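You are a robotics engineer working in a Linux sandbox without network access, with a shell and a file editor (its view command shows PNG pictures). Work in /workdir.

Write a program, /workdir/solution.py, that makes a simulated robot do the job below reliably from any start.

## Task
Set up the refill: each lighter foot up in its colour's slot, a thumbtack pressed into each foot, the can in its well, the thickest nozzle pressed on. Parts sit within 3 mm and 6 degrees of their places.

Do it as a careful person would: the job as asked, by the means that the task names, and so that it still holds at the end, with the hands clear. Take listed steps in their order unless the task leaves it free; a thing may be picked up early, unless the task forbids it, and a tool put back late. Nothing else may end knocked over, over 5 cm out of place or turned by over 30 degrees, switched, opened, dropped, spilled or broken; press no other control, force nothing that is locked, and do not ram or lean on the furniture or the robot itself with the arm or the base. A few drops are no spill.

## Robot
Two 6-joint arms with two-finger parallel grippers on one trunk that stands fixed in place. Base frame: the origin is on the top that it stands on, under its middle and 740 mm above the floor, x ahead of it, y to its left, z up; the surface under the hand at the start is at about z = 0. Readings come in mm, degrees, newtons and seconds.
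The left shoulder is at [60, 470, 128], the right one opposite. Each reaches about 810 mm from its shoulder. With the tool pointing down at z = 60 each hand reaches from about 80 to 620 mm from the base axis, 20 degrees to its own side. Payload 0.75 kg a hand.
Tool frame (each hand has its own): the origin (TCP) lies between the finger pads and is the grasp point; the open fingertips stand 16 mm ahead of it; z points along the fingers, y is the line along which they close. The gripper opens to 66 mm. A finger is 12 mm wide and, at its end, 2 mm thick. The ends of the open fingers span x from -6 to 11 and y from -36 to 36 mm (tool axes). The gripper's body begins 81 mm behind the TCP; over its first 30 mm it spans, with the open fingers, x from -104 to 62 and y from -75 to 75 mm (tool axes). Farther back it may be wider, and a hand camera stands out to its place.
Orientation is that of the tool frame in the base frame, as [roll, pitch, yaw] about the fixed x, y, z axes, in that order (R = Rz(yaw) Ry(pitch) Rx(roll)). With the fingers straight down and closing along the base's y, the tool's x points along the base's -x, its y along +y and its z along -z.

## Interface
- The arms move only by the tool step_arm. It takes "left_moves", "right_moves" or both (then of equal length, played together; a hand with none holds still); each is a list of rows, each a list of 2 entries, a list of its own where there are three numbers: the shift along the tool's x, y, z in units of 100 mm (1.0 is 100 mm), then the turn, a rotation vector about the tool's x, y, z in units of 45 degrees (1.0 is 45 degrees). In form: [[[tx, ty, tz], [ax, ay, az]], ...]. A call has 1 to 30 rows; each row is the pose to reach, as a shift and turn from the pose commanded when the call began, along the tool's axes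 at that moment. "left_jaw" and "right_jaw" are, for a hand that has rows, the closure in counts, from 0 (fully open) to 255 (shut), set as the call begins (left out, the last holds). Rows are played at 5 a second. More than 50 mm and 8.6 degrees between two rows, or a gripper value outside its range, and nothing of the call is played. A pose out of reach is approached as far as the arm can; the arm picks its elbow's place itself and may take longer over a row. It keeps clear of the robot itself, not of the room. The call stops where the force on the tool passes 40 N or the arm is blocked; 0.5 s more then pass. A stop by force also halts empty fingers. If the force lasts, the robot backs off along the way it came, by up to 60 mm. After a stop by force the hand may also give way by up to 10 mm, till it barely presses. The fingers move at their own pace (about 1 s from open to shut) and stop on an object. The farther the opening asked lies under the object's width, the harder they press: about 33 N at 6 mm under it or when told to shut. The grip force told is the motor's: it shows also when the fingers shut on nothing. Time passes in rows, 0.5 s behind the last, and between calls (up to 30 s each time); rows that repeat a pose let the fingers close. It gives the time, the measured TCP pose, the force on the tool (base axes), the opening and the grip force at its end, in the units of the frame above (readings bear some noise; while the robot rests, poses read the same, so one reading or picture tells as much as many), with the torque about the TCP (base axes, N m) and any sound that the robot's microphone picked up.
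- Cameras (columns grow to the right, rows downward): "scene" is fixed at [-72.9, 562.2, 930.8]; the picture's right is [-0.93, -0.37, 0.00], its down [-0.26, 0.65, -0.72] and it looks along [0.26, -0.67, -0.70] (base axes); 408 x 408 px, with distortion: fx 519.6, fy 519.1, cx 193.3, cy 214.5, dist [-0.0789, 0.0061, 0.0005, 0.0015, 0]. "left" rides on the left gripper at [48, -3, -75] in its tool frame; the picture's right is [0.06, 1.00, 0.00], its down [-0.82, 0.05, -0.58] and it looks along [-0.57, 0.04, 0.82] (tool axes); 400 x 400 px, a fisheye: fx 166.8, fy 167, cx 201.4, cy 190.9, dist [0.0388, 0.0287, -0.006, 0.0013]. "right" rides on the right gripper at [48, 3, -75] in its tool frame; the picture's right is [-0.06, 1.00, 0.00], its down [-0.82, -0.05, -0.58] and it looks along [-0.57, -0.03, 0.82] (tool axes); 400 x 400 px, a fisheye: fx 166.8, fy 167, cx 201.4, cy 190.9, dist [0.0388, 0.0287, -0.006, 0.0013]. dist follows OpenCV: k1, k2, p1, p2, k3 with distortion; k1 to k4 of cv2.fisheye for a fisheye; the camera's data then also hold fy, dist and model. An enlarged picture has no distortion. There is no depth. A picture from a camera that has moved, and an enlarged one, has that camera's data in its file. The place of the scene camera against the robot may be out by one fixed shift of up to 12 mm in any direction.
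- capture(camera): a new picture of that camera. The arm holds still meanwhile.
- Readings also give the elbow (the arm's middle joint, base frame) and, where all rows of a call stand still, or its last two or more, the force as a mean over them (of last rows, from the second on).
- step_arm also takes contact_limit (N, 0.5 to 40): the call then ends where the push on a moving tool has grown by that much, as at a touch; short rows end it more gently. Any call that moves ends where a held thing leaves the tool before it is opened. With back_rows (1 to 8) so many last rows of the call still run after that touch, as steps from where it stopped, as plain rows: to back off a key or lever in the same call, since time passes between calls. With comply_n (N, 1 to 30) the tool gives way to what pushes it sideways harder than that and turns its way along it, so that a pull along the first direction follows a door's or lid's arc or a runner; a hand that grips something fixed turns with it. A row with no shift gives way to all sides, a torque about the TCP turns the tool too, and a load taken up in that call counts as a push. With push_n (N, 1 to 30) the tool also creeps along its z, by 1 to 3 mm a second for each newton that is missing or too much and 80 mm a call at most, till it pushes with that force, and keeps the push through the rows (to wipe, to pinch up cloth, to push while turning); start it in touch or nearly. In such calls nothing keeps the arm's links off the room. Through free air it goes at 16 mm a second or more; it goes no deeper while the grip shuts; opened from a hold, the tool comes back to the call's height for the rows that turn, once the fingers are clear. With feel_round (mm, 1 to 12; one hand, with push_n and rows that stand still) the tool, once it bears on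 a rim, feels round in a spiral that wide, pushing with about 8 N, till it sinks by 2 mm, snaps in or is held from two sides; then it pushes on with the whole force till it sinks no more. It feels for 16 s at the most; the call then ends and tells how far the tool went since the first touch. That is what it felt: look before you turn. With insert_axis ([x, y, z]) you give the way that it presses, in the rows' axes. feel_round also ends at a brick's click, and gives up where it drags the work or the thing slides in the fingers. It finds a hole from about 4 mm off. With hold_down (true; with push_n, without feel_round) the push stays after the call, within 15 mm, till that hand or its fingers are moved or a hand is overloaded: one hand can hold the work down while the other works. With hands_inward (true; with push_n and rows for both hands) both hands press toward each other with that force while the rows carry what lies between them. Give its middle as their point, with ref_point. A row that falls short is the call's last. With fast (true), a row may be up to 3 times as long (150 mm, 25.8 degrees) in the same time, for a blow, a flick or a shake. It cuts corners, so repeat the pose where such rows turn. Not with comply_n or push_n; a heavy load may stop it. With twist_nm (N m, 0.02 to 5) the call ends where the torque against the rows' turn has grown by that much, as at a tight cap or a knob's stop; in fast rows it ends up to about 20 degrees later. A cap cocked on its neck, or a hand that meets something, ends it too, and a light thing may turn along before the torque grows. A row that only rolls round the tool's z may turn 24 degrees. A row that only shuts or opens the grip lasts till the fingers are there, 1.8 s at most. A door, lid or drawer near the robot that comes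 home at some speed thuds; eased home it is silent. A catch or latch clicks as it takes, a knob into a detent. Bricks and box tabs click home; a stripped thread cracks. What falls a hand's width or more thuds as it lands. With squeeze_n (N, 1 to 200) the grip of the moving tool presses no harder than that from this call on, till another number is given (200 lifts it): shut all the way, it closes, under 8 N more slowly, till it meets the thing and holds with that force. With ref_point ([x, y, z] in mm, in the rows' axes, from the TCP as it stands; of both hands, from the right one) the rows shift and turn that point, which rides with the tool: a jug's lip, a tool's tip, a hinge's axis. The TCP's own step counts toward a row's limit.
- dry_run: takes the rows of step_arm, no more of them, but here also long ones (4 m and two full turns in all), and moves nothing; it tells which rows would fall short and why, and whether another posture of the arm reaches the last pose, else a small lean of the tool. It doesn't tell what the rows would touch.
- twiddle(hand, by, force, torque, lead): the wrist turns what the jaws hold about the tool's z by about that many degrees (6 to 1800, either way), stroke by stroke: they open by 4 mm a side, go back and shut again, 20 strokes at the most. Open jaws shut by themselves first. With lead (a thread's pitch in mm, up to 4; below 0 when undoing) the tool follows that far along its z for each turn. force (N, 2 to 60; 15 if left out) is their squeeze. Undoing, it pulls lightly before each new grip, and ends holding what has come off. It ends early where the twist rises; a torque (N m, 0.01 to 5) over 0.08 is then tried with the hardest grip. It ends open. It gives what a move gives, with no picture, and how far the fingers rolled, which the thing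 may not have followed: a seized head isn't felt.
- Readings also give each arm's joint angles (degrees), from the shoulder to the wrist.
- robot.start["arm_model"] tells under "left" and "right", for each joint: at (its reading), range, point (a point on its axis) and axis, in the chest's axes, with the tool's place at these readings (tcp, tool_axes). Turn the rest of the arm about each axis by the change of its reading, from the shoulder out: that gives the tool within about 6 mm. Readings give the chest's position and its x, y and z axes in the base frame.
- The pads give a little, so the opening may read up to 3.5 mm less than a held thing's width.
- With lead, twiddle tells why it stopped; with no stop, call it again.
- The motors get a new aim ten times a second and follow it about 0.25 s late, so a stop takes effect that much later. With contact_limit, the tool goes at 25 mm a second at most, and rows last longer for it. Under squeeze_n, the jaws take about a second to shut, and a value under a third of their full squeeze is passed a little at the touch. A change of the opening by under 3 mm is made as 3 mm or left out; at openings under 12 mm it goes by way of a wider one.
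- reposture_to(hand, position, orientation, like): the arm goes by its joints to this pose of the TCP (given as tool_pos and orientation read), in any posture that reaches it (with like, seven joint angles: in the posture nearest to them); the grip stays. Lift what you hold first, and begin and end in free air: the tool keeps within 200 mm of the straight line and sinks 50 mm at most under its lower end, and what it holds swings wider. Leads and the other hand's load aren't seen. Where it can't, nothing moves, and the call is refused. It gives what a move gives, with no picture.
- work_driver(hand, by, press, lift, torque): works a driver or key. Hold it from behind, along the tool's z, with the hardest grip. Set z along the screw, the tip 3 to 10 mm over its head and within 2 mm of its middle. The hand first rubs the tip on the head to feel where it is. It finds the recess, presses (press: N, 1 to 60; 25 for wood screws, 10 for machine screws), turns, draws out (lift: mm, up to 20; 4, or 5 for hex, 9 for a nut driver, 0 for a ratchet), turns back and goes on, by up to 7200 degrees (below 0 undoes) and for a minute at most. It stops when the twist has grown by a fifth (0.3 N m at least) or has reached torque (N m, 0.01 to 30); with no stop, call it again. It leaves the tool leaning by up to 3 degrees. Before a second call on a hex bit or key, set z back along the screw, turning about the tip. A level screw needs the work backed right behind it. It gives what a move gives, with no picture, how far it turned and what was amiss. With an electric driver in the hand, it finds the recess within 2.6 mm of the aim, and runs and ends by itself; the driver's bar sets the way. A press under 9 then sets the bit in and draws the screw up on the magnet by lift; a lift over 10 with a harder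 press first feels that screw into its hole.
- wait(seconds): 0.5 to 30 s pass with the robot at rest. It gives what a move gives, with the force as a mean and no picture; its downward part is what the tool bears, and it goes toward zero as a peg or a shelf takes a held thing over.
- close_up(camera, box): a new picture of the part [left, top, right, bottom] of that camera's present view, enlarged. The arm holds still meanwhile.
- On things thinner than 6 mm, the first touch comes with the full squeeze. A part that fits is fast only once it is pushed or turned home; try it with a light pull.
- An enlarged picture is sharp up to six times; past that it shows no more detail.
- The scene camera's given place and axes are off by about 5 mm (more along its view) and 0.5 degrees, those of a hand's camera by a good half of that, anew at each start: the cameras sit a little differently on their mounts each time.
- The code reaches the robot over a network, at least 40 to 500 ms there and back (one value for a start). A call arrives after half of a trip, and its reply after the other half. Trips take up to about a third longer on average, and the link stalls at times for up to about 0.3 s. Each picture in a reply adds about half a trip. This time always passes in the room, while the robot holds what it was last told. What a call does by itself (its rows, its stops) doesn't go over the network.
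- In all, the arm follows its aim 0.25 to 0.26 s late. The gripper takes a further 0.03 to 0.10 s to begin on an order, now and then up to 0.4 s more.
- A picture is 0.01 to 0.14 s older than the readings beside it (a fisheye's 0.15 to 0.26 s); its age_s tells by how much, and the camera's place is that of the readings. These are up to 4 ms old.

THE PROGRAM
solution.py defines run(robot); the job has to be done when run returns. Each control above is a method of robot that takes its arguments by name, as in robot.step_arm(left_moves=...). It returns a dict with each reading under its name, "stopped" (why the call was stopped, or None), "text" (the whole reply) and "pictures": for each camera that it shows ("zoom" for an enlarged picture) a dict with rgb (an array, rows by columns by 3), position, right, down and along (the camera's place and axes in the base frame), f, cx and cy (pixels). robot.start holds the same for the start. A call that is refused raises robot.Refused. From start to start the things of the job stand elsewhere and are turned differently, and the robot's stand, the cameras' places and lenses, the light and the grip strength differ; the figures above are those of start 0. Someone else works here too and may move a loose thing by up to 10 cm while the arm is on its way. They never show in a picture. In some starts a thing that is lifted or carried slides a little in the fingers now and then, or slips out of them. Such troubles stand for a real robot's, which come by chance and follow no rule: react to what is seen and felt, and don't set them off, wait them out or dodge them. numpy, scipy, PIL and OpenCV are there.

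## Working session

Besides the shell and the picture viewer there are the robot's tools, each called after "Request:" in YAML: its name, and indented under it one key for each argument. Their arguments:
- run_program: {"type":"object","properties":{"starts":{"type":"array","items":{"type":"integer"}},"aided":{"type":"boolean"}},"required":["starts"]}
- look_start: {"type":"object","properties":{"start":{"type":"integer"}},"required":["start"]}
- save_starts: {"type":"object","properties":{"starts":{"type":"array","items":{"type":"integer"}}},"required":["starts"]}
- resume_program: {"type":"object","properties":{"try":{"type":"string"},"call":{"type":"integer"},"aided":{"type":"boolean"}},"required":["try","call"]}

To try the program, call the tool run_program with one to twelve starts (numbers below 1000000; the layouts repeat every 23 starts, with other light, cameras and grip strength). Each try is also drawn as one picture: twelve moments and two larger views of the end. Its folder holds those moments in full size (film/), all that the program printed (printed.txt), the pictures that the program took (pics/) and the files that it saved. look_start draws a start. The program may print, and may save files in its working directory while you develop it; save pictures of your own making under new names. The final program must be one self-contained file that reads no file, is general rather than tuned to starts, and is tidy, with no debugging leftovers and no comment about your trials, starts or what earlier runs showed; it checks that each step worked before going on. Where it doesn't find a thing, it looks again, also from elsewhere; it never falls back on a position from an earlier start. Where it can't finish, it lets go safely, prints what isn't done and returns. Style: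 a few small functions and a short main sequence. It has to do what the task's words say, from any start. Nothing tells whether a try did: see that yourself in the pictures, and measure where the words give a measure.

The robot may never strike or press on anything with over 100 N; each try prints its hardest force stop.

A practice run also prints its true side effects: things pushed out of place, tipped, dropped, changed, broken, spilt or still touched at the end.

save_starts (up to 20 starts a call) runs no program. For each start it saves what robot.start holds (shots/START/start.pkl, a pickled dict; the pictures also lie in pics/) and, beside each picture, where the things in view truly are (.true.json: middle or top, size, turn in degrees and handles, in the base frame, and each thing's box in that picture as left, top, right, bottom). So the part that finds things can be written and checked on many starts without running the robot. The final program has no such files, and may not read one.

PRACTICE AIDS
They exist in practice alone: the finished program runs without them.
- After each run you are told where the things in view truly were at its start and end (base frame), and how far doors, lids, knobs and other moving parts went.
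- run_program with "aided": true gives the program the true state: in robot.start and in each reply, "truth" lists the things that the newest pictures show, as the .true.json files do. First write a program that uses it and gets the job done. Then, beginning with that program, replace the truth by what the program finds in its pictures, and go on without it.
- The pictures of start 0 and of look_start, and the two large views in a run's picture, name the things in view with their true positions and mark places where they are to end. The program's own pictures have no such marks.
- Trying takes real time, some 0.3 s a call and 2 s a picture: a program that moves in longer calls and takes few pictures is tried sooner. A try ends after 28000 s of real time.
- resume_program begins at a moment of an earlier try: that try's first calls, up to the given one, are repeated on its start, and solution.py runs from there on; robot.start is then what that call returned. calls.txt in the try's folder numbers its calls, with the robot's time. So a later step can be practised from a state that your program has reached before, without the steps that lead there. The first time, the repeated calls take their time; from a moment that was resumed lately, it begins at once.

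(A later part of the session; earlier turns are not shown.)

View /workdir/runs/062_start114/film.png

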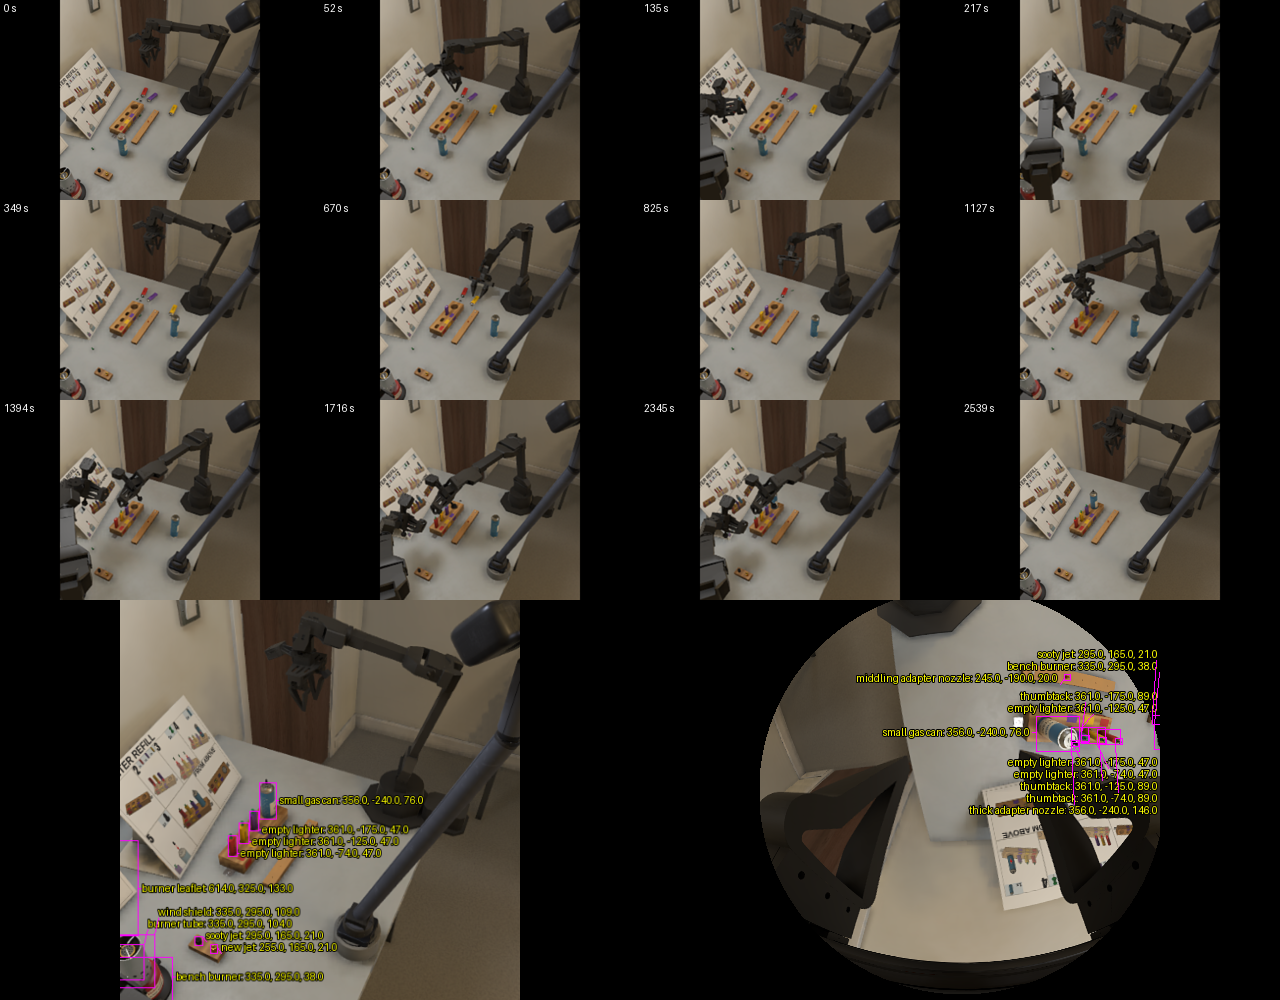

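```bash
cd /workdir && wc -l src/* core.py && cat src/j_seat.py src/h_bench.py
```

```text
    77 src/a_base.py
   150 src/b_view.py
   264 src/c_hand.py
    95 src/d_rack.py
   145 src/e_shape.py
   132 src/f_room.py
   154 src/g_find.py
   151 src/h_bench.py
   341 src/i_grasp.py
   166 src/j_seat.py
   108 src/k_main.py
  1783 core.py
  3566 total


# ---------------------------------------------------------------- putting a part into its place

def watch(bench, part):
    """Brings the left camera to where it sees the part's place from the side."""
    hand, point = bench.left, part.goal()[:3, 3] - 27 * UP * (part.kind is CANS)
    goals = [hand.facing(point, distance, tool_pose(point, -90, 53)) for distance in range(220, 400, 30)]
    bench.go(hand, next((goal for goal in goals if hand.reaches(goal)), goals[-1]))
    hand.wait(1)
    bench.right.wait(0.5)


def measure(bench, part, frame, spread):
    """The part's pose near the frame as both hands' cameras see it; None if they don't."""
    height, radius = {"lighter": (-30, 55), "can": (-5, 30) if part.seated else (-57, 85)}.get(part.kind.name, (5, 18))
    views = [hand.look(carry(frame, height * UP), radius) for hand in (bench.right, bench.left)]
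    views[1].covers += views[0].covers + [other.box(grow=1).corners for other in bench.parts if other is not part
                                          and other.seated and other.frame[1, 3] > frame[1, 3] + 20]
    for view in views if part.kind is LIGHTERS else ():
        y = part.place[1]
        view.covers.append(np.array(rectangle(PATCH_X, y, RACK_TOP, 20, 30)))
        if part.seated and view.camera[2, 2] > -0.9:
            view.covers.append(block((SLOT_X - 8, y - 14, 10), (SLOT_X + 8, y + 14, RACK_TOP + 2)))
    height = views[1].camera[2, 3]
    frame, score = refit(views, part, frame, spread)
    if score < (0.4 if part.kind is TACKS and not part.seated else 0.55):
        return None
    return moved(frame, (height - views[1].camera[2, 3]) / 2 * UP)


def seated_part(bench, part):
    """The pose of the seated part as the cameras see it; None if it isn't there."""
    spread = (2, 2, 3, 4, 4, 0) if part.base else (2, 2, 8 if part.kind is LIGHTERS else 2, 0.3, 0.3, 3)
    return measure(bench, part, pose(part.frame[:3, 3]), spread)


def held_part(bench, part):
    """The pose of the part in the right hand as the cameras see it; None if it isn't there as it should be."""
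    hand, swivel = bench.right, part.kind.swivel
    frame = measure(bench, part, hand.where() @ hand.held, (3, 1.5, 3, swivel / 4, swivel, 0))
    return frame if holding(hand, part) else None


def aim(bench, part, goal, nudge):
    """Brings the held part just over its goal, by the cameras. Gives the goal as they see it, shifted by the nudge."""
    hand, kind = bench.right, part.kind
    bench.go(hand, moved(goal, (kind.entry + 14) * UP) @ inverse(hand.held))
    watch(bench, part)
    if part.base:
        frame = seated_part(bench, part.base)
        if frame is None or length(gap(frame, part.base.frame)[:3]) > 9:
            part.base.done = False
            raise Trouble(f"the {part.base.name} isn't in its place")
        goal = moved(goal, carry(frame, part.place) - goal[:3, 3])
    over, end = moved(goal, nudge + (kind.entry + 3) * UP), kind.ends[0] * UP
    for _ in range(4):
        frame = held_part(bench, part)
        if frame is None or seating(bench, part, inverse(hand.where()) @ frame) is None:
            raise Trouble(f"the {part.name} doesn't sit well in the hand")
        hand.held = inverse(hand.where()) @ frame
        if length((carry(frame, end) - carry(over, end)) * [1, 1, 0.3]) < 1.3 * kind.leeway and frame[2, 2] > 0.997:
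            break
        hand.close_in(over @ inverse(hand.held), kind.leeway, carry(hand.held, end), 8)
    return moved(goal, nudge)


def entered(bench, part, left):
    """Whether the held part, so much short of its goal, is far enough in to be let go."""
    part.seated = left < 0.6 * part.kind.entry + (part.kind is TACKS) and holding(bench.right, part)
    if part.seated and part.base:
        frame = held_part(bench, part)
        part.seated = frame is not None and frame[2, 2] > 0.93
    return part.seated


def insert(bench, part):
    """Lowers the held part into its place. Where it stops short, it is lifted and aimed anew, later a little aside."""
    hand, kind = bench.right, part.kind
    for attempt in range(8):
        goal = seating(bench, part, hand.held)
        if goal is None:
            break
        nudge = carry(pose(turn=90 * attempt * UP), (attempt > 1) * 1.5 * kind.leeway * X)
        tool = aim(bench, part, goal, nudge) @ inverse(hand.held)
        left = hand.push(tool, 6)
        if part.base is None and left > 6:
            hand.feel_in(9)
            left = hand.push(tool, 6)
        elif kind is TACKS and 5 < left < kind.entry - 1:
            left = hand.push(tool, 8)
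        if entered(bench, part, left):
            part.frame = moved(goal, left * UP)
            return release(hand, 2 * kind.half[1])
        hand.move(moved(hand.where(), 15 * UP), 0.5)
    raise Trouble(f"the {part.name} doesn't go in")


def inspect(bench, part):
    """Looks at the seated part with both cameras. Tells whether it sits where it should."""
    hand, lighter = bench.right, part.kind is LIGHTERS
    top = part.frame[:3, 3] if lighter else look_point(part, part.frame)
    hand.jaws(66)
    for heading, lean in ([(0, -11.5), (-30, -11.5)] if lighter else [(0, 30)]) + [(20, 10), (-20, 20)]:
        if not hand.reaches(hand.facing(top, 160, tool_pose(top, heading, lean))):
            continue
        bench.go(hand, hand.facing(top, 160, tool_pose(top, heading, lean)))
        watch(bench, part)
        frame = seated_part(bench, part)
        if frame is not None:
            part.frame = frame
            miss = (frame[:3, 3] - part.goal()[:3, 3]) * [1, 1, 1 if part.base else 0.5]
            return length(miss) < 4 and frame[2, 2] > np.cos(np.radians(5))
    part.seated, part.frame = False, None
    raise Trouble(f"the {part.name} isn't in its place")


def take_hold(hand, kind, tool):
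    """Grips a seated part. The nozzle has to be held above its collar, for the fingers to bear on that."""
    for rise in (1.5, 4, 6.5) if kind is NOZZLES else (0,):
        hand.jaws(2 * kind.half[0] + 16)
        hand.close_in(moved(tool, rise * UP), 0.7)
        hand.grip(gently=kind is NOZZLES)
        if hand.read("width") < 5.5:
            break


def settle(bench, part):
    """Grips the seated part from straight above, across the way it leans, which squares it, and pushes it home."""
    hand, kind, goal = bench.right, part.kind, part.goal()
    point = carry(part.frame, (-4 if kind is LIGHTERS else kind.grip) * UP)
    point[:2] = (point[:2] + goal[:2, 3]) / 2
    leans_x = abs(part.frame[0, 2]) > abs(part.frame[1, 2]) + 0.04
    tool = pinch(point, 4.5, 90 if kind is LIGHTERS or leans_x else 0)
    bench.rest(bench.left)
    hand.jaws(2 * kind.half[0] + 16)
    bench.go(hand, moved(tool, 45 * UP))
    hand.move(moved(tool, 15 * UP), 0.6)
    take_hold(hand, kind, tool)
    if hand.read("width") > 2:
        hand.push(moved(tool, goal[:3, 3] - [*point[:2], part.frame[2, 3]]), 30 if part.base else 4)
    if hand.reply.get("heard"):
        part.frame = goal
    release(hand, 2 * kind.half[0])


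def twist(hand, lighter):
    """How far the seated lighter is turned in its slot, if the hand's camera sees its foot from straight above."""
    top = lighter.frame[:3, 3]
    view = hand.look(top, 25)
    for outline in blobs(view, mask_of(view, lighter.colour), top[2], 60, 400):
        moments = cv2.moments(cv2.convexHull(outline[:, :2].astype(np.float32)))
        if length(outline.mean(0) - top) < 8 and length(view.camera[:2, 3] - top[:2]) < 16 and moments["m00"] > 230:
            return bearing((moments["mu02"] - moments["mu20"], -2 * moments["mu11"])) / 2
    return 0


def finish(bench, part):
    """Sees to it that the seated part is square and home. A thumbtack and the nozzle are heard to snap home."""
    inspect(bench, part)
    for attempt in range(3):
        settle(bench, part)
        part.done = inspect(bench, part) and (part.base is None or "snap" in bench.right.sounds or attempt == 2)
        if part.done:
            return
    raise Trouble(f"the {part.name} doesn't sit right")


# ---------------------------------------------------------------- the bench, and what lies where on it

STATIONS = [(*WELL, 45)] + [(x, y, 45) for row, y in enumerate((-250, -90, 70, 230))
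                            for x in (55, -95, -245)[::(-1) ** row]]
SURVEYS = [((0, 0, 0), 0), ((-50, 60, 0), 15), ((40, -60, 0), 30)]  # shift of the stations, slant of the looks
FAR_SIDE = leaflet_box(pose(60 * X), 260)  # the hands keep out of this till the leaflet has been found
SLOTS = Box((-10, -30, 0), (22, 110, 60))
HOLES = [SLOTS, Box((-21, -96, 0), (21, -54, 30))]  # their shadows look like the nozzle


class Bench:
    """The two hands, the parts of the job and all else that is in their way."""

    def __init__(self, robot):
        self.right, self.left = Hand(robot, "right"), Hand(robot, "left")
        self.lighters = [Part(LIGHTERS, colour, (SLOT_X, y, RACK_FLOOR + 81)) for colour, y in zip(COLOURS, SLOT_YS)]
        self.tacks = [Part(TACKS, "green", (0, 0, 0), lighter) for lighter in self.lighters]
        self.can = Part(CANS, "blue", (*WELL, RACK_FLOOR + 127.3))
        self.nozzle = Part(NOZZLES, "black", (0, 0, 6.7), self.can)
        self.parts = [*self.lighters, *self.tacks, self.can, self.nozzle]
        self.furniture, self.leaflet = [OTHER_NOZZLES, *NEXT_BENCH], FAR_SIDE
        self.missed = []  # tool poses in which a grasp has failed

    def obstacles(self, *but):
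        parts = [part for part in self.parts if part.frame is not None and part not in but]
        boxes = [part.box(part.home if part.done else part.frame) for part in parts]
        return [TABLE, *RACK, *self.furniture, self.leaflet, *boxes]

    def go(self, hand, goal):
        """Brings the hand, and the part that it may hold, to the goal."""
        part, points = hand.part, gripper(float(hand.read("width")))
        if part:
            points = np.r_[points, skin([part.box(hand.held).corners])]
        hand.resting = False
        travel(hand, goal, self.obstacles(part) + [ANYWHERE] * (self.can.frame is None), points)

    def rest(self, hand):
        if not hand.resting:
            self.go(hand, hand.parked())
            hand.resting = True

    def use(self, hand):
        """Takes the other hand out of this one's way."""
        self.rest(self.left if hand is self.right else self.right)

    def look(self, point, distance, radius, slant=0):
        """A picture of the point by the handier hand; None if neither gets there."""
        for hand in (self.right, self.left)[::1 if point[1] < 170 else -1]:
            goal = viewpoint(hand, point, distance, self.obstacles(), slant)
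            if goal is not None:
                self.use(hand)
                hand.jaws(66)
                with contextlib.suppress(NoWay):
                    self.go(hand, goal)
                    hand.wait(1)
                    return hand.look(point, radius)
        return None

    def sightings(self, part, views):
        """Where the views may show the part, each pose with its score, the likeliest first."""
        others = [other for other in self.parts if other.frame is not None and other is not part]
        for view in views:
            view.covers += [self.leaflet.corners] + [other.box(grow=3 * (part.kind in (other.kind, NOZZLES))).corners
                                                     for other in others if other.seated]
        taken = [*self.furniture[1:], *(other.box(grow=4 * (part.kind is NOZZLES)) for other in others)]
        taken += HOLES * (part.kind is NOZZLES)
        fits = [fit for view in views for fit in spot(view, part)
                if all(box.distance(part.middle(fit[0])) > 0 for box in taken)]
        return sorted(fits, key=lambda fit: -fit[1])


def map_bench(bench, views):
    """Notes what stays where it is: the leaflet, other things in the way, the colours of the slots."""
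    bench.leaflet = find_leaflet(views) or FAR_SIDE
    bench.furniture += find_clutter(views, (bench.leaflet, *RACK))
    for lighter, colour in zip(bench.lighters, slot_colours(views)):
        lighter.colour = colour


def survey(bench, shift, slant):
    """Looks over the whole bench and notes for each loose part where it may be."""
    loose = [part for part in (bench.can, *bench.lighters, *bench.tacks, bench.nozzle) if not part.seated]
    for part in loose:
        part.frame = None
    views = [view for view in (bench.look(np.add(station, shift), 270, 130, slant) for station in STATIONS) if view]
    if bench.leaflet is FAR_SIDE:
        map_bench(bench, views)
    for part in loose:
        part.hints = []
        for frame, score in bench.sightings(part, views):
            new = all(length(part.middle(frame) - part.middle(hint)) > 15 for hint in part.hints)
            if new and (score > 0.4 or part.kind is CANS):
                part.hints.append(frame)
        if part.kind is CANS:
            confirm(bench, part)
        elif part.hints:
            part.frame = part.hints[0]


def refit(views, part, frame, spread):
    """The part's pose near the frame, and how well it is seen."""
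    kind = part.kind
    if kind is CANS and standing(frame) and spread[4] < 1:
        frame, share = fit_can(views, frame, spread)
        return frame, share + 0.25
    masks = [mask_of(view, part.colour, expected(view, kind, frame)) for view in views]
    if kind is TACKS and len(views) == 2 and not part.seated:
        frame = find_pin(views, masks, kind, frame)
    elif kind is CANS:  # the hand that holds it sees little of its blue
        frame = fit_masks(views[-1:], masks[-1:], kind, frame, spread)
    else:
        frame = fit_masks(views, masks, kind, frame, spread)
    if len(views) == 2:
        frame = fit_silhouette(views, kind, frame, spread, (6, 4, 3, 2))
    return frame, agreement(views, masks, kind, frame)


def close_look(bench, part, frame):
    """The part as a close look at the frame shows it, with its score."""
    slant = 35 if part.kind is CANS and standing(frame) else 0
    view = bench.look(part.middle(frame), part.kind.near + 20, 30 + np.ptp(part.kind.ends) / 2, slant)
    return (bench.sightings(part, [view] if view else []) + [(frame, 0)])[0]


def confirm(bench, part):
    """Takes close looks at the places where the part may be, till one of them shows it."""
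    while part.hints:
        hint, part.frame = part.hints.pop(0), None
        frame, score = close_look(bench, part, hint)
        if score > 0.4 and (length(part.middle(frame) - part.middle(hint)) > 25 or standing(frame) != standing(hint)):
            frame, score = close_look(bench, part, frame)
        if part.kind is CANS and score > 0.4 and standing(frame):
            view = bench.look(frame[:3, 3], 190, 45, 25)
            frame, score = refit([view], part, frame, (10, 10, 0, 0, 0, 0)) if view else (frame, 0)
        if score > (0.5 if in_well(part.middle(frame)) else 0.66):
            part.frame, part.hints = frame, [frame]
            return True
    part.frame = None
    return False


def find(bench, part):
    for shift, slant in SURVEYS:
        if confirm(bench, part):
            return
        survey(bench, shift, slant)
    if not confirm(bench, part):
        part.tries += 3
        raise Trouble(f"the {part.name} is nowhere to be seen")
```

```bash
cd /workdir && cat src/k_main.py src/f_room.py
```

```text
# ---------------------------------------------------------------- the job

def learn_arms(bench):
    """Calibrates both arms on the rack, which also tells where the robot's own body is."""
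    bench.left.cross(bench.left.parked(), 240)
    for hand in (bench.right, bench.left):
        hand.base = bench.right.base if hand is bench.left else inverse(pose(FIRST_LOOK))
        learn_arm(hand)
        hand.cross(hand.parked(), TRAVEL_Z)
    trunk, shoulder = bench.right.base, bench.right.base @ pose(SHOULDER)
    bench.furniture += post(shoulder, 103, 22) + post(shoulder, 75, 200) + post(trunk, 58, 900)


def make_way(bench, part):
    """Lays the part elsewhere if it is in the hands' way, or would be hard to get at beside the lighters."""
    def in_the_way():
        if part.kind is CANS:
            return part.frame is None or WORK_ZONE.distance(part.middle()) < 0
        return part.frame is not None and SLOTS.distance(part.middle()) < 85
    if not part.seated and in_the_way():
        find(bench, part)
        if in_the_way():
            clear_away(bench, part)


def install(bench, part):
    part.tries += 1
    if part is not bench.can:
        make_way(bench, bench.can)
    if not part.seated:
        fetch(bench, part)
        bench.right.sounds = []
        insert(bench, part)
        for other in bench.parts:
            if other.base is part and other.tries:  # it may have come back along with its base
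                other.frame, other.seated, other.done = other.goal(), True, False
    finish(bench, part)


def recheck(bench, part):
    """Looks at a finished part once more. A lighter that has since turned in its slot is squared again."""
    part.done, was_done = False, part.done
    part.done = was_done and inspect(bench, part)
    for _ in range(2 * (part.kind is LIGHTERS)):
        if not part.done or abs(twist(bench.right, part)) < 4:
            break
        settle(bench, part)
        part.done = inspect(bench, part)


def withdraw(bench):
    bench.rest(bench.left)
    bench.rest(bench.right)


def let_go(bench):
    """Lays down what a hand still holds, or draws it back from where it was stopped.
    A part that it has lost over its place may have gone in."""
    for hand in (bench.right, bench.left):
        hand.wait(0.5)
        part = hand.part
        if part and holding(hand, part):
            put_down(bench, hand)
        elif not hand.resting and hand.read("width") < 60:
            if part and length((hand.where() @ hand.held)[:2, 3] - part.goal()[:2, 3]) < 5:
                part.frame, part.seated = part.goal(), True
            release(hand, hand.read("width"))


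def attempt(times, step, bench, *arguments):
    """Tries the step so many times at most, each time with empty hands. Tells whether it went through."""
    for _ in range(times):
        try:
            let_go(bench)
            step(bench, *arguments)
            return True
        except (Trouble, bench.right.robot.Refused, ValueError, cv2.error) as trouble:  # the last two: a fit broke down
            print(f"Trouble: {trouble}.")
    return False


def next_part(bench):
    ready = (part for part in bench.parts if part.base is None or part.base.done)
    return next((part for part in ready if not part.done and part.tries < 7), None)


def assemble(bench):
    """Installs the parts in their order and checks them all once more, till nothing is left that can be done."""
    for _ in range(4):
        for part in itertools.islice(iter(lambda: next_part(bench), None), 60):
            attempt(1, install, bench, part)
        for part in bench.parts:
            attempt(1, recheck, bench, part)
        if next_part(bench) is None:
            break


def run(robot):
    bench = Bench(robot)
    if attempt(2, learn_arms, bench) and attempt(3, survey, bench, *SURVEYS[0]):
        for part in (bench.can, *bench.tacks, bench.nozzle):
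            attempt(2, make_way, bench, part)
        assemble(bench)
    attempt(3, withdraw, bench)
    undone = [part.name for part in bench.parts if not part.done]
    print(f"Not done: the {', the '.join(undone)}." if undone else "The refill is set up.")


# ---------------------------------------------------------------- room to move

class Box:
    """An obstacle: a box in a frame, with rounded edges."""

    def __init__(self, low, high, frame=np.eye(4), rounding=0):
        self.corners, self.rounding = carry(frame, block(low, high)), rounding
        self.into = inverse(frame @ pose(np.add(low, high) / 2))
        self.half = np.subtract(high, low) / 2 - rounding

    def distance(self, points):
        beyond = np.abs(carry(self.into, points)) - self.half
        return length(np.maximum(beyond, 0)) + np.minimum(beyond.max(-1), 0) - self.rounding


TABLE = Box((-900, -900, -99), (900, 900, -5))
RACK = [Box((-36, -115, -20), (36, 115, RACK_TOP)),  # the block with the slots and the well
        Box((-125, -125, -20), (-95, 125, 14))]  # the strip for the nozzles
BRACKETS = Box((-10, -134, -20), (10, 134, 2))
SCREW = (0, 126.5)  # on each bracket, with y either way
OTHER_NOZZLES = Box((-115, -110, 0), (-105, -20, 28))
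NEXT_BENCH = [Box((-250, 395, -20), (400, 900, 175)), Box((140, 270, -20), (400, 900, 270))]
ANYWHERE = Box((-330, -400, -20), (140, 330, 145))  # where the can may stand while it hasn't been found
GRIPPER_BODY = [block((-40, -76, -105), (30, 76, -75)), block((30, -22, -97), (62, 22, -73)),
                block((-104, -25, -120), (-40, 25, -88)), block((-118, -25, -140), (-40, 25, -120)),
                block((-38, -38, -240), (38, 38, -105))]


def post(frame, radius, height):
    """An eight-sided post."""
    return [Box((-radius, -0.42 * radius, -20), (radius, 0.42 * radius, height), frame @ pose(turn=turn * UP))
            for turn in (0, 45, 90, 135)]


def fingers(opening):
    """The two fingers in the tool frame."""
    finger = np.array([(x, y, z) for z, xs, ys in ((16.7, (-1.2, 8.9), (0, 1.4)), (-25, (-21, 20), (3.8, 23)),
                                                   (-50, (-28, 28), (6, 28))) for x in xs for y in ys])
    return [(finger + opening / 2 * Y) * [1, side, 1] for side in (1, -1)]


def skin(pieces, shares=(0, 0.05, 0.12, 0.22, 0.35, 0.5, 0.67, 0.84, 1)):
    """Points along the lines between each piece's corners."""
    lines = np.array([pair for piece in pieces for pair in itertools.combinations(piece, 2)])
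    return np.concatenate([lines[:, 0] + share * (lines[:, 1] - lines[:, 0]) for share in shares])


@functools.cache
def gripper(opening):
    tips = [finger[first:first + 8] for finger in fingers(opening) for first in (0, 4)]
    return np.unique(skin(tips + GRIPPER_BODY).round(1), axis=0)


def rooms(tool, points, obstacles):
    """The room that points of the tool frame have to each obstacle, less a margin that grows from the fingertips."""
    margins = 0.08 * length(points - [4, 0, 12])
    points = carry(tool, points)
    return np.array([(box.distance(points) - margins).min() for box in obstacles])


def room(tool, points, obstacles):
    return rooms(tool, points, obstacles).min()


def lack(spare, wanted):
    return np.sum(np.maximum(wanted - spare, 0) ** 2)


def in_well(points):
    return length(points[..., :2] - WELL) < 23


def in_sight(eye, point, obstacles):
    ray = np.linspace(eye, point, 60)[:-2]
    blocked = np.any([box.distance(ray) < 0 for box in obstacles], 0)
    return not np.any(blocked & ~(in_well(point) & (length(ray[:, :2] - point[:2]) < 6)))


def best_floor(hand, start, goal, obstacles, points):
    """The lowest height at which the hand can cross to the goal with ease, and the rooms that it then has."""
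    ends, spares = (hand.where() if start is None else start, goal), {}
    for floor in range(70, 340, 30):
        if floor > TRAVEL_Z and any(hand.solve(raised(end, floor), -5) is None for end in ends):
            break
        path = hand.route(goal, floor, start)
        spares[floor] = np.min([rooms(tool, points, obstacles) for tool in path[::2] + path[-1:]], 0)
        if spares[floor].min() > 15:
            break
    return min(spares.items(), key=lambda item: lack(item[1], 15) + item[0] / 10)


def ways(hand, goal):
    """Rows of stops that lead to the goal: directly, or by the open air, where there is room to turn."""
    air, direct = OPEN_AIR[hand.side], hand.route(goal, 0)
    first, middle, last = (moved(tool, share * (air - tool[:3, 3]))
                           for tool, share in ((direct[0], 1), (direct[len(direct) // 2], 0.5), (goal, 1)))
    return [[*stops, goal] for stops in ((), (first, last), (first,), (last,), (middle,))
            if all(hand.solve(stop) is not None for stop in stops)]


def travel(hand, goal, obstacles, points):
    """Goes up, across and down to the goal. The way needn't have more room than its ends have."""
    at_start, at_goal = (rooms(end, points, obstacles) for end in (hand.where(), goal))
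    wanted, plans = np.minimum(at_start, at_goal).clip(None, 9) - 1, []
    for stops in ways(hand, goal):
        floors, spares = zip(*(best_floor(hand, *leg, obstacles, points) for leg in zip([None, *stops], stops)))
        plans.append((np.min(spares, 0), zip(stops, floors)))
        if lack(plans[-1][0], wanted) < 1:
            break
    spare, legs = min(plans, key=lambda plan: lack(plan[0], wanted))
    if np.any(spare < at_start.clip(None, 0) - 3):
        raise NoWay(f"the {hand.side} hand has no free way to {goal[:3, 3].round()}")
    for stop, floor in legs:
        hand.cross(stop, floor)
    hand.move(goal)


def viewpoint(hand, point, distance, obstacles, slant):
    """A free pose from which the hand's camera sees the point, about so many degrees from straight above."""
    here, points = hand.where(), gripper(66)
    goals = [hand.facing(point, distance, tool_pose(point, heading, lean, roll)) for heading in range(0, 360, 30)
             for lean in (0, 12, 25, 40) for roll in (0, 90, 180, 270) if lean or not roll]

    def cost(goal):
        return abs(np.degrees(np.arccos(-goal[2, :3] @ SIGHT)) - slant) + 0.1 * length(gap(here, goal)[3:])
    for goal in sorted(goals, key=cost):
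        if (in_sight(carry(goal, hand.mount[:3, 3]), point, obstacles) and room(goal, points, obstacles) > 15
                and hand.reaches(goal)):
            return goal
    return None
```

```bash
cd /workdir && ls runs/062_start114 && cat runs/062_start114/printed.txt && sed -n '1262,1380p' runs/062_start114/calls.txt | cut -c1-150 | awk '{printf "%s | ", $0} END {print ""}' | cut -c1-9000; cat an53.py
```

```text
calls.txt
film
film.png
pics
printed.txt
solution.py
Trouble: the right arm was stopped: stopped in row 9 (left hand): the force on the tool passed its limit at 42 N (the readings are from after the stop) (hand on the other arm); the commanded pose is now the measured one.
Trouble: the right arm was stopped: stopped in row 5 (right hand): the arm was blocked (hand on the other arm); the commanded pose is now the measured one.
Trouble: the right arm was stopped: stopped in row 5 (right hand): the arm was blocked (hand on the other arm); the commanded pose is now the measured one.
Trouble: the right arm was stopped: stopped in row 3 (right hand): the arm was blocked (hand on the other arm); the commanded pose is now the measured one.
The refill is set up.
1262 2193.9 s step_arm | 1263 2194.9 s step_arm | 1264 2196.5 s wait | 1265 2197.6 s wait | 1266 2197.7 s close_up | 1267 2197.8 s close_up | 1268 2198.0 s close_up | 1269 2200.6 s step_arm | 1270 2206.1 s step_arm | 1271 2207.5 s step_arm | 1272 2209.1 s step_arm | 1273 2214.2 s step_arm | 1274 2215.2 s step_arm | 1275 2216.6 s step_arm | 1276 2218.0 s step_arm | 1277 2222.6 s step_arm | 1278 2227.2 s step_arm | 1279 2229.2 s step_arm | 1280 2230.2 s step_arm | 1281 2231.2 s step_arm | 1282 2233.4 s step_arm | 1283 2234.8 s step_arm | 1284 2236.5 s step_arm | 1285 2241.4 s step_arm | 1286 2242.4 s step_arm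 | 1287 2244.4 s step_arm | 1288 2249.9 s step_arm | 1289 2251.9 s step_arm | 1290 2253.5 s wait | 1291 2254.6 s wait | 1292 2254.7 s close_up | 1293 2254.8 s close_up | 1294 2255.1 s close_up | 1295 2256.2 s wait | 1296 2257.3 s wait | 1297 2259.7 s step_arm | 1298 2260.7 s step_arm | 1299 2262.2 s step_arm | 1300 2263.2 s step_arm | 1301 2264.7 s wait | 1302 2265.8 s wait | 1303 2265.9 s close_up | 1304 2266.1 s close_up | 1305 2266.3 s close_up | 1306 2267.4 s wait | 1307 2268.5 s wait | 1308 2271.8 s step_arm | 1309 2272.8 s step_arm | 1310 2274.6 s step_arm | 1311 2275.6 s step_arm | 1312 2277.2 s wait | 1313 2278.3 s wait | 1314 2278.4 s close_up | 1315 2278.6 s close_up | 1316 2279.8 s wait | 1317 2280.9 s wait | 1318 2282.2 s step_arm | 1319 2283.2 s step_arm | 1320 2284.6 s step_arm | 1321 2285.6 s step_arm | 1322 2287.2 s wait | 1323 2288.2 s wait | 1324 2288.3 s close_up | 1325 2288.5 s close_up | 1326 2289.8 s wait | 1327 2290.8 s wait | 1328 2292.1 s step_arm | 1329 2293.1 s step_arm | 1330 2294.5 s step_arm | 1331 2295.5 s step_arm | 1332 2297.2 s wait | 1333 2298.3 s wait | 1334 2298.4 s close_up | 1335 2298.5 s close_up | 1336 2299.8 s wait | 1337 2300.9 s wait | 1338 2303.3 s step_arm | 1339 2304.3 s step_arm | 1340 2306.6 s step_arm | 1341 2307.6 s step_arm | 1342 2309.2 s wait | 1343 2310.2 s wait | 1344 2310.3 s close_up | 1345 2310.5 s close_up | 1346 2311.8 s wait | 1347 2312.9 s wait | 1348 2313.9 s step_arm | 1349 2314.9 s step_arm | 1350 2316.1 s step_arm | 1351 2317.1 s step_arm | 1352 2318.7 s wait | 1353 2319.8 s wait | 1354 2319.9 s close_up | 1355 2320.0 s close_up | 1356 2321.3 s wait | 1357 2322.4 s wait | 1358 2324.9 s step_arm | 1359 2326.0 s wait | 1360 2327.1 s wait | 1361 2329.0 s step_arm | 1362 2330.1 s wait | 1363 2331.2 s wait | 1364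 2333.2 s step_arm | 1365 2334.3 s wait | 1366 2335.4 s wait | 1367 2336.8 s step_arm | 1368 2338.0 s step_arm | 1369 2339.1 s wait | 1370 2340.2 s wait | 1371 2341.6 s step_arm | 1372 2342.6 s step_arm | 1373 2344.6 s step_arm | 1374 2345.6 s step_arm | 1375 2347.2 s wait | 1376 2348.3 s wait | 1377 2348.3 s close_up | 1378 2348.5 s close_up | 1379 2350.9 s step_arm | 1380 2356.3 s step_arm | 
import json,glob,os,sys,numpy as np
run=sys.argv[1];C=[l.split() for l in open(f'runs/{run}/calls.txt') if l[0].isdigit()];cu=[c for c in C if c[3]=='close_up']
fs=sorted(glob.glob(f'runs/{run}/pics/*zoom.json'),key=lambda p:int(os.path.basename(p).split('_')[0]))
print(len(cu),len(fs));o=[]
for c,f in list(zip(cu,fs))[int(sys.argv[2]):int(sys.argv[3])]:
    j=json.load(open(f));p=np.array(j['position'])-(355,-165,0)
    o.append('%s:%.0fs%s(%d,%d,%d)'%(c[0],float(c[1]),{'left':'L','right':'R'}.get(j.get('camera') or j.get('of'),''),*p))
print(' '.join(o))
```

```bash
cd /workdir && cat src/c_hand.py src/a_base.py
```

```text
# ---------------------------------------------------------------- arms

JOINTS = [0, 1, 3, 4, 5, 6]
CAMERA_PLACE = {"left": (47.5, -2.9, -75.1), "right": (47.55, 2.85, -75.2)}
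# What the readings don't tell: joint zeros, sag under gravity, the camera's seat.
FAULT_SPREAD = np.array([0.5, 1, 1, 3, 3, 3] + [1e-3, 1, 1, 1, 1, 1e-3] + [2.5] * 3 + [0.3] * 3)
PLAY = np.array([0.75, 1.8, 1.05, 1.5, 1.5, 1.8])  # enough to take up each joint's friction
SHOULDER = (60, -470, 0)  # the foot of the right arm
PARKED = {"left": (395, 470, 260), "right": (320, -420, 300)}
OPEN_AIR = {"right": (-90, -60, 220), "left": (-90, 260, 220)}
TRAVEL_Z = 190
SIGHT = np.array([-0.2, 0, 0.9797])  # clear of the fingers and near the middle of the lens


def camera_pose(picture):
    result = pose(picture["position"])
    result[:3, :3] = Rotation.from_matrix(np.c_[picture["right"], picture["down"], picture["along"]]).as_matrix()
    return result


class Hand:
    """One arm with its gripper and camera. Its poses are true ones: readings put right by self.faults."""

    def __init__(self, robot, side):
        self.robot, self.side, self.reply, self.sounds = robot, side, robot.start, []
        model = robot.start["arm_model"][side]
        self.zero, self.limits, axes, points = (np.array(model[k])[JOINTS] for k in ("at", "range", "axis", "point"))
        self.axes = axes / length(axes)[:, None]
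        self.home = self.read_pose()
        self.points = points + self.home[:3, 3] - model["tcp"]
        self.base, self.grey, self.resting = np.eye(4), None, True
        self.part = self.grasp = self.held = None  # the part that it holds, how it took it, its pose in the tool frame
        self.fisheye = robot.start["pictures"][side]
        self.mount = inverse(self.home) @ camera_pose(self.fisheye)
        self.picture_shift = self.home[:3, :3] @ (self.mount[:3, 3] - CAMERA_PLACE[side])
        self.mount[:3, 3] = CAMERA_PLACE[side]
        self.faults = np.zeros(len(FAULT_SPREAD))

    def call(self, control, **arguments):
        self.reply = getattr(self.robot, control)(**arguments)
        self.sounds += [self.reply["heard"]] if self.reply.get("heard") else []
        return self.reply

    def read(self, name):
        return np.array(self.reply[f"{self.side}_{name}"])

    def read_pose(self):
        return pose(self.read("tool_pos"), Rotation.from_euler("xyz", self.read("orientation"), True).as_rotvec(True))

    def joints(self):
        return self.read("joint angles")[JOINTS]

    def chain(self, joints):
        """The tool's pose, and its shift and turn for a degree of each joint."""
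        frame, axes, points = np.eye(4), [], []
        for axis, point, angle in zip(self.axes, self.points, joints - self.zero):
            axes.append(frame[:3, :3] @ axis)
            points.append(carry(frame, point))
            frame = frame @ pose(point, axis * angle) @ pose(-point)
        tool = frame @ self.home
        return tool, np.c_[np.radians(np.cross(axes, tool[:3, 3] - points)), axes].T

    def correction(self, joints, faults=None):
        """Takes a pose as it is read to the true one, both in the robot's base frame."""
        faults = self.faults if faults is None else faults
        tool, rates = self.chain(joints)
        weight = -(rates[2] + np.cross(rates[3:].T, -100 * np.radians(tool[:3, 2]))[:, 2]) / np.radians(300)
        return self.chain(joints + faults[:6] + faults[6:12] * weight)[0] @ inverse(tool)

    def seat(self, faults=None):
        """The camera's true pose in the tool frame."""
        faults = self.faults if faults is None else faults
        return moved(self.mount, faults[12:15], faults[15:])

    def where(self):
        return self.base @ self.correction(self.joints()) @ self.read_pose()

    def solve(self, goal, spare=8):
        """Joint angles that bring the tool to the goal with degrees to spare, wrist and elbow bent; else None."""
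        goal = inverse(self.base) @ goal
        wrist = carry(goal, [0, 0, -200]) - self.points[1]
        joints = np.array([bearing(wrist) * self.axes[0, 2], 0, 90, 0, 80, 0])
        for _ in range(40):
            tool, rates = self.chain(joints)
            miss = gap(tool, goal)
            if length(miss) < 0.05:
                break
            step = np.linalg.solve(rates.T @ rates + 1e-3 * np.eye(6), rates.T @ miss)
            joints += step * min(1, 25 / np.abs(step).max())
        else:
            return None
        if joints[4] < 0:
            joints[3:] = joints[3] + 180, -joints[4], joints[5] + 180
        joints = (joints + 180) % 360 - 180
        lowest = np.maximum(self.limits[:, 0], [-180, -180, 36, -180, 14, -180])
        return joints if np.all((lowest + spare < joints) & (joints < self.limits[:, 1] - spare)) else None

    def reaches(self, goal):
        return all(self.solve(tool) is not None for tool in (goal, raised(goal, TRAVEL_Z)))

    def admits(self, goal):
        """Whether the robot finds that the arm keeps clear of its body at the goal, with some room to spare."""
        inward = (carry(self.base, self.points[0]) - goal[:3, 3]) * [1, 1, 0]
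        step = gap(self.where(), moved(goal, 20 * inward / length(inward) - 6 * UP))
        return "no clear posture" not in self.robot.dry_run(**self.rows([step]))["text"]

    def rows(self, steps):
        """Shifts and turns (base axes), each counted from where the hand is now, as the robot takes them."""
        axes = (self.base @ self.read_pose())[:3, :3]
        return {f"{self.side}_moves": [[(s[:3] @ axes / 100).tolist(), (s[3:] @ axes / 45).tolist()] for s in steps]}

    def play(self, steps, **options):
        stopped = self.call("step_arm", **self.rows(steps), **options)["stopped"]
        if stopped and "left the tool" in stopped:
            raise Trouble(f"the {self.side} hand has lost its hold")
        return stopped

    def follow(self, path):
        for first in range(0, len(path), 24):
            here, stretch = self.where() if first == 0 else path[first - 1], path[first:first + 24]
            if self.play([gap(here, tool) for tool in stretch]):
                raise Trouble(f"the {self.side} arm was stopped: {self.reply['stopped']}")
            if "out of reach" in self.reply["text"] and length(gap(self.where(), stretch[-1])[:3]) > 40:
                raise NoWay(f"the {self.side} arm falls short of {stretch[-1][:3, 3].round()}")

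    def move(self, goal, pace=1.0):
        """Goes straight to the goal."""
        here = self.where()
        way = gap(here, goal)
        self.follow([moved(here, s * way[:3], s * way[3:]) for s in eased(way, pace)])

    def route(self, goal, floor, start=None):
        """Poses that lead by the joints from the start, or else from here, to the goal, raised to the floor."""
        start, first = (self.where(), self.joints()) if start is None else (start, self.solve(start, 1))
        last = self.solve(goal, 1)
        if last is None:
            raise NoWay(f"the {self.side} arm can't reach {goal[:3, 3].round()}")
        coarse = [self.base @ self.chain(joints)[0] for joints in np.linspace(first, last, 9)]
        way = sum(np.abs(gap(a, b)) for a, b in zip(coarse, coarse[1:]))
        ends = gap(coarse[0], start), gap(coarse[-1], goal)
        path = []
        for share in eased(way, 1.0):
            rest = (1 - share) * ends[0] + share * ends[1]
            tool = self.base @ self.chain(first + share * (last - first))[0]
            path.append(raised(moved(tool, rest[:3], rest[3:]), floor))
        return path

    def draw_in(self):
        """Bends an outstretched arm by its joints, for along a line its elbow might bend the wrong way."""
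        joints = self.read("joint angles")
        joints += (65 - joints[3]) * np.array([0, -0.66, 0, 1, 0, -0.34, 0])
        tool = self.chain(joints[JOINTS])[0]
        self.call("reposture_to", hand=self.side, position=tool[:3, 3].tolist(), like=joints.tolist(),
                  orientation=Rotation.from_matrix(tool[:3, :3]).as_euler("xyz", True).tolist())

    def rise(self, floor):
        """Goes straight up to the floor, or else a little toward the open air."""
        try:
            self.move(raised(self.where(), floor))
        except NoWay:
            aside = (OPEN_AIR[self.side] - self.where()[:3, 3]) * [1, 1, 0]
            self.move(moved(raised(self.where(), floor), 30 * aside / length(aside)))

    def cross(self, goal, floor):
        """Rises to the floor and crosses at that height or more, till it is over the goal."""
        if self.read("joint angles")[3] < 28:
            self.draw_in()
        if self.where()[2, 3] < floor:
            self.rise(floor)
        self.follow(self.route(goal, floor))

    def parked(self):
        return self.base @ tool_pose(PARKED[self.side])

    def close_in(self, goal, tolerance, tip=(0, 0, 0), tries=6):
        """Comes down to the goal again and again, every joint moving one way so that its friction is the same
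        each time, till the tip (tool frame) is within the tolerance of its place."""
        way = gap(self.where(), goal)
        if length(way[:3]) > 10 or length(way[3:]) > 3:
            self.move(moved(goal, 6 * UP), 0.6)
        rates = self.chain(self.joints())[1]
        back = -rates @ (np.copysign(PLAY, np.linalg.solve(rates, np.r_[-UP, 0, 0, 0]))) + np.r_[4 * UP, 0, 0, 0]
        for attempt in range(tries):
            way = gap(self.where(), goal) * (1 if attempt < 2 else 0.6)
            self.play([(way + back) * share for share in (0.3, 0.7, 1)]
                      + [way + back * share ** 2 for share in np.linspace(1, 0, 17)])
            miss = carry(goal, tip) - carry(self.where(), tip)
            if length(miss * [1, 1, 0.5]) < tolerance:
                break

    def push(self, goal, force):
        """Goes down to the goal and beyond, till it meets the force or something snaps home. Gives the height left."""
        rest = np.clip(self.read("contact_force")[2], 0, 5)
        for _ in range(40):
            way = gap(self.where(), goal)
            step = np.r_[way[:2] / 2 * (length(way[:2]) > 0.7), np.clip(way[2] / 4, -5, -1.5), 0, 0, 0]
            stopped = self.play([step / 2, step]) or self.reply.get("heard")
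            if stopped or self.read("contact_force")[2] - rest > force or gap(self.where(), goal)[2] > 4:
                break
        return -gap(self.where(), goal)[2]

    def slide(self, goal):
        """Goes along x to the goal in short steps, just over the table. Where it has sagged, it first rises again."""
        for _ in range(70):
            way, force = gap(self.where(), goal), self.read("contact_force")
            step = np.clip(way * [way[2] < 1, 0.6, 0.7, 0, 0, 0], -3, 3)
            step[2] = max(step[2], np.clip(force[2] - 8, -3, 1))
            if abs(way[0]) < 3 or length(force) > 25 or self.play([step / 2, step]):
                break

    def ease_off(self):
        """Takes back what it still presses down with."""
        for _ in range(12):
            if self.read("contact_force")[2] < 7:
                break
            self.play([np.r_[self.read("contact_force")[2] / 8 * UP, 0, 0, 0]] * 2)

    def feel_in(self, force):
        """Feels round for the way in, pushing down with the force."""
        self.play([np.zeros(6)] * 5, push_n=force, feel_round=3, insert_axis=(-self.read_pose()[2, :3]).tolist())

    def wait(self, seconds):
        self.call("wait", seconds=seconds)

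    def jaws(self, opening):
        if abs(opening - self.read("width")) > 1:
            self.play([np.zeros(6)] * 3, **{f"{self.side}_jaw": int(np.clip(255 * (1 - opening / 66), 0, 255))})

    def grip(self, gently):
        """Shuts the fingers with their whole force, perhaps gently at first."""
        for squeeze in (6, 200, 200, 200)[not gently:]:
            self.play([np.zeros(6)] * 6, squeeze_n=squeeze, **{f"{self.side}_jaw": 255})
            if squeeze == 200 and self.read("gripper_force") > 15:
                break

    def facing(self, point, distance, tool):
        """The pose, turned like the tool, whose camera has the point at that distance."""
        return moved(tool, point - tool[:3, 3]) @ pose(-distance * SIGHT - self.mount[:3, 3])

    def look(self, point, radius):
        """An enlarged picture of what lies within the radius of the point."""
        eye, lens = carry(inverse(self.where() @ self.seat()), point), self.fisheye
        angle = np.arctan2(length(eye[:2]), eye[2])
        reach = lens["f"] * angle * np.polyval(np.r_[lens["dist"][::-1], 1], angle ** 2)
        offset = min(reach, 140) * eye[:2] / length(eye[:2])
        widest = (np.sqrt(2 * 180 ** 2 - np.ptp(np.abs(offset)) ** 2) - np.abs(offset).sum()) / 2
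        half = np.clip(lens["f"] * np.arctan2(radius, length(eye)), 25, widest)
        middle = offset + [lens["cx"], lens["cy"]]
        box = np.r_[middle - half, middle + half].tolist()
        picture = self.robot.close_up(camera=self.side, box=box)["pictures"]["zoom"]
        read = moved(camera_pose(picture), -self.picture_shift) @ inverse(self.mount)
        view = View(picture, self.base @ self.correction(self.joints()) @ read @ self.seat())
        view.joints, view.read, view.scale = self.joints(), read, length(eye) / picture["f"]
        view.grey = table_grey(view) if self.grey is None else self.grey
        view.covers = [carry(self.where(), finger) for finger in fingers(self.read("width"))]
        return view


def eased(way, pace):
    """Shares of a way, row by row, that start and end gently."""
    rows = int(2 + max(length(way[:3]) / 24, length(way[3:]) / 4.5) / pace)
    return (1 - np.cos(np.pi * np.arange(1, rows + 1) / rows)) / 2
"""Sets up the lighter refill: lighters, thumbtacks, gas can and nozzle.

Both arms first calibrate themselves by looking at the rack. The hand cameras then find the loose parts. The right
hand carries each part to its place, while the left hand's camera watches from the side. Every part is pushed home and
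looked at again before the next one is fetched. Lengths are in mm, angles in degrees, forces in N.
"""
import contextlib
import functools
import itertools
from typing import NamedTuple

import cv2
import numpy as np
from scipy.ndimage import binary_fill_holes, binary_propagation, gaussian_filter1d, map_coordinates
from scipy.optimize import least_squares
from scipy.spatial.transform import Rotation

X, Y, UP = np.eye(3)


class Trouble(Exception):
    """A step did not work."""


class NoWay(Trouble):
    """A hand has no free way to its goal."""


# ---------------------------------------------------------------- poses (4 x 4; mm, degrees)

def pose(place=(0, 0, 0), turn=(0, 0, 0)):
    result = np.eye(4)
    result[:3, :3] = cv2.Rodrigues(np.radians(np.array(turn, float)))[0]
    result[:3, 3] = place
    return result


def inverse(frame):
    return np.linalg.inv(frame)


def carry(frame, points):
    return np.asarray(points, float) @ frame[:3, :3].T + frame[:3, 3]


def gap(start, goal):
    """Shift and turn (base axes) that lead from one pose to another."""
    turn = Rotation.from_matrix(goal[:3, :3] @ start[:3, :3].T).as_rotvec(degrees=True)
    return np.r_[goal[:3, 3] - start[:3, 3], turn]


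def moved(frame, shift, turn=(0, 0, 0)):
    result = pose(turn=turn) @ frame
    result[:3, 3] = frame[:3, 3] + shift
    return result


def raised(frame, floor):
    return moved(frame, max(0, floor - frame[2, 3]) * UP)


def backed(tool, distance):
    """The tool drawn back, midway between straight up and along its fingers."""
    return moved(tool, distance * (UP - tool[:3, 2]) / 2)


def tool_pose(place, heading=0, lean=0, roll=0):
    """Fingers down, then leaning toward the heading; at roll 0 the camera is on the low side."""
    return pose(place, heading * UP) @ pose(turn=(180 - lean) * Y) @ pose(turn=roll * UP)


def bearing(vector):
    return np.degrees(np.arctan2(vector[1], vector[0]))


def length(vector):
    return np.linalg.norm(vector, axis=-1)
```

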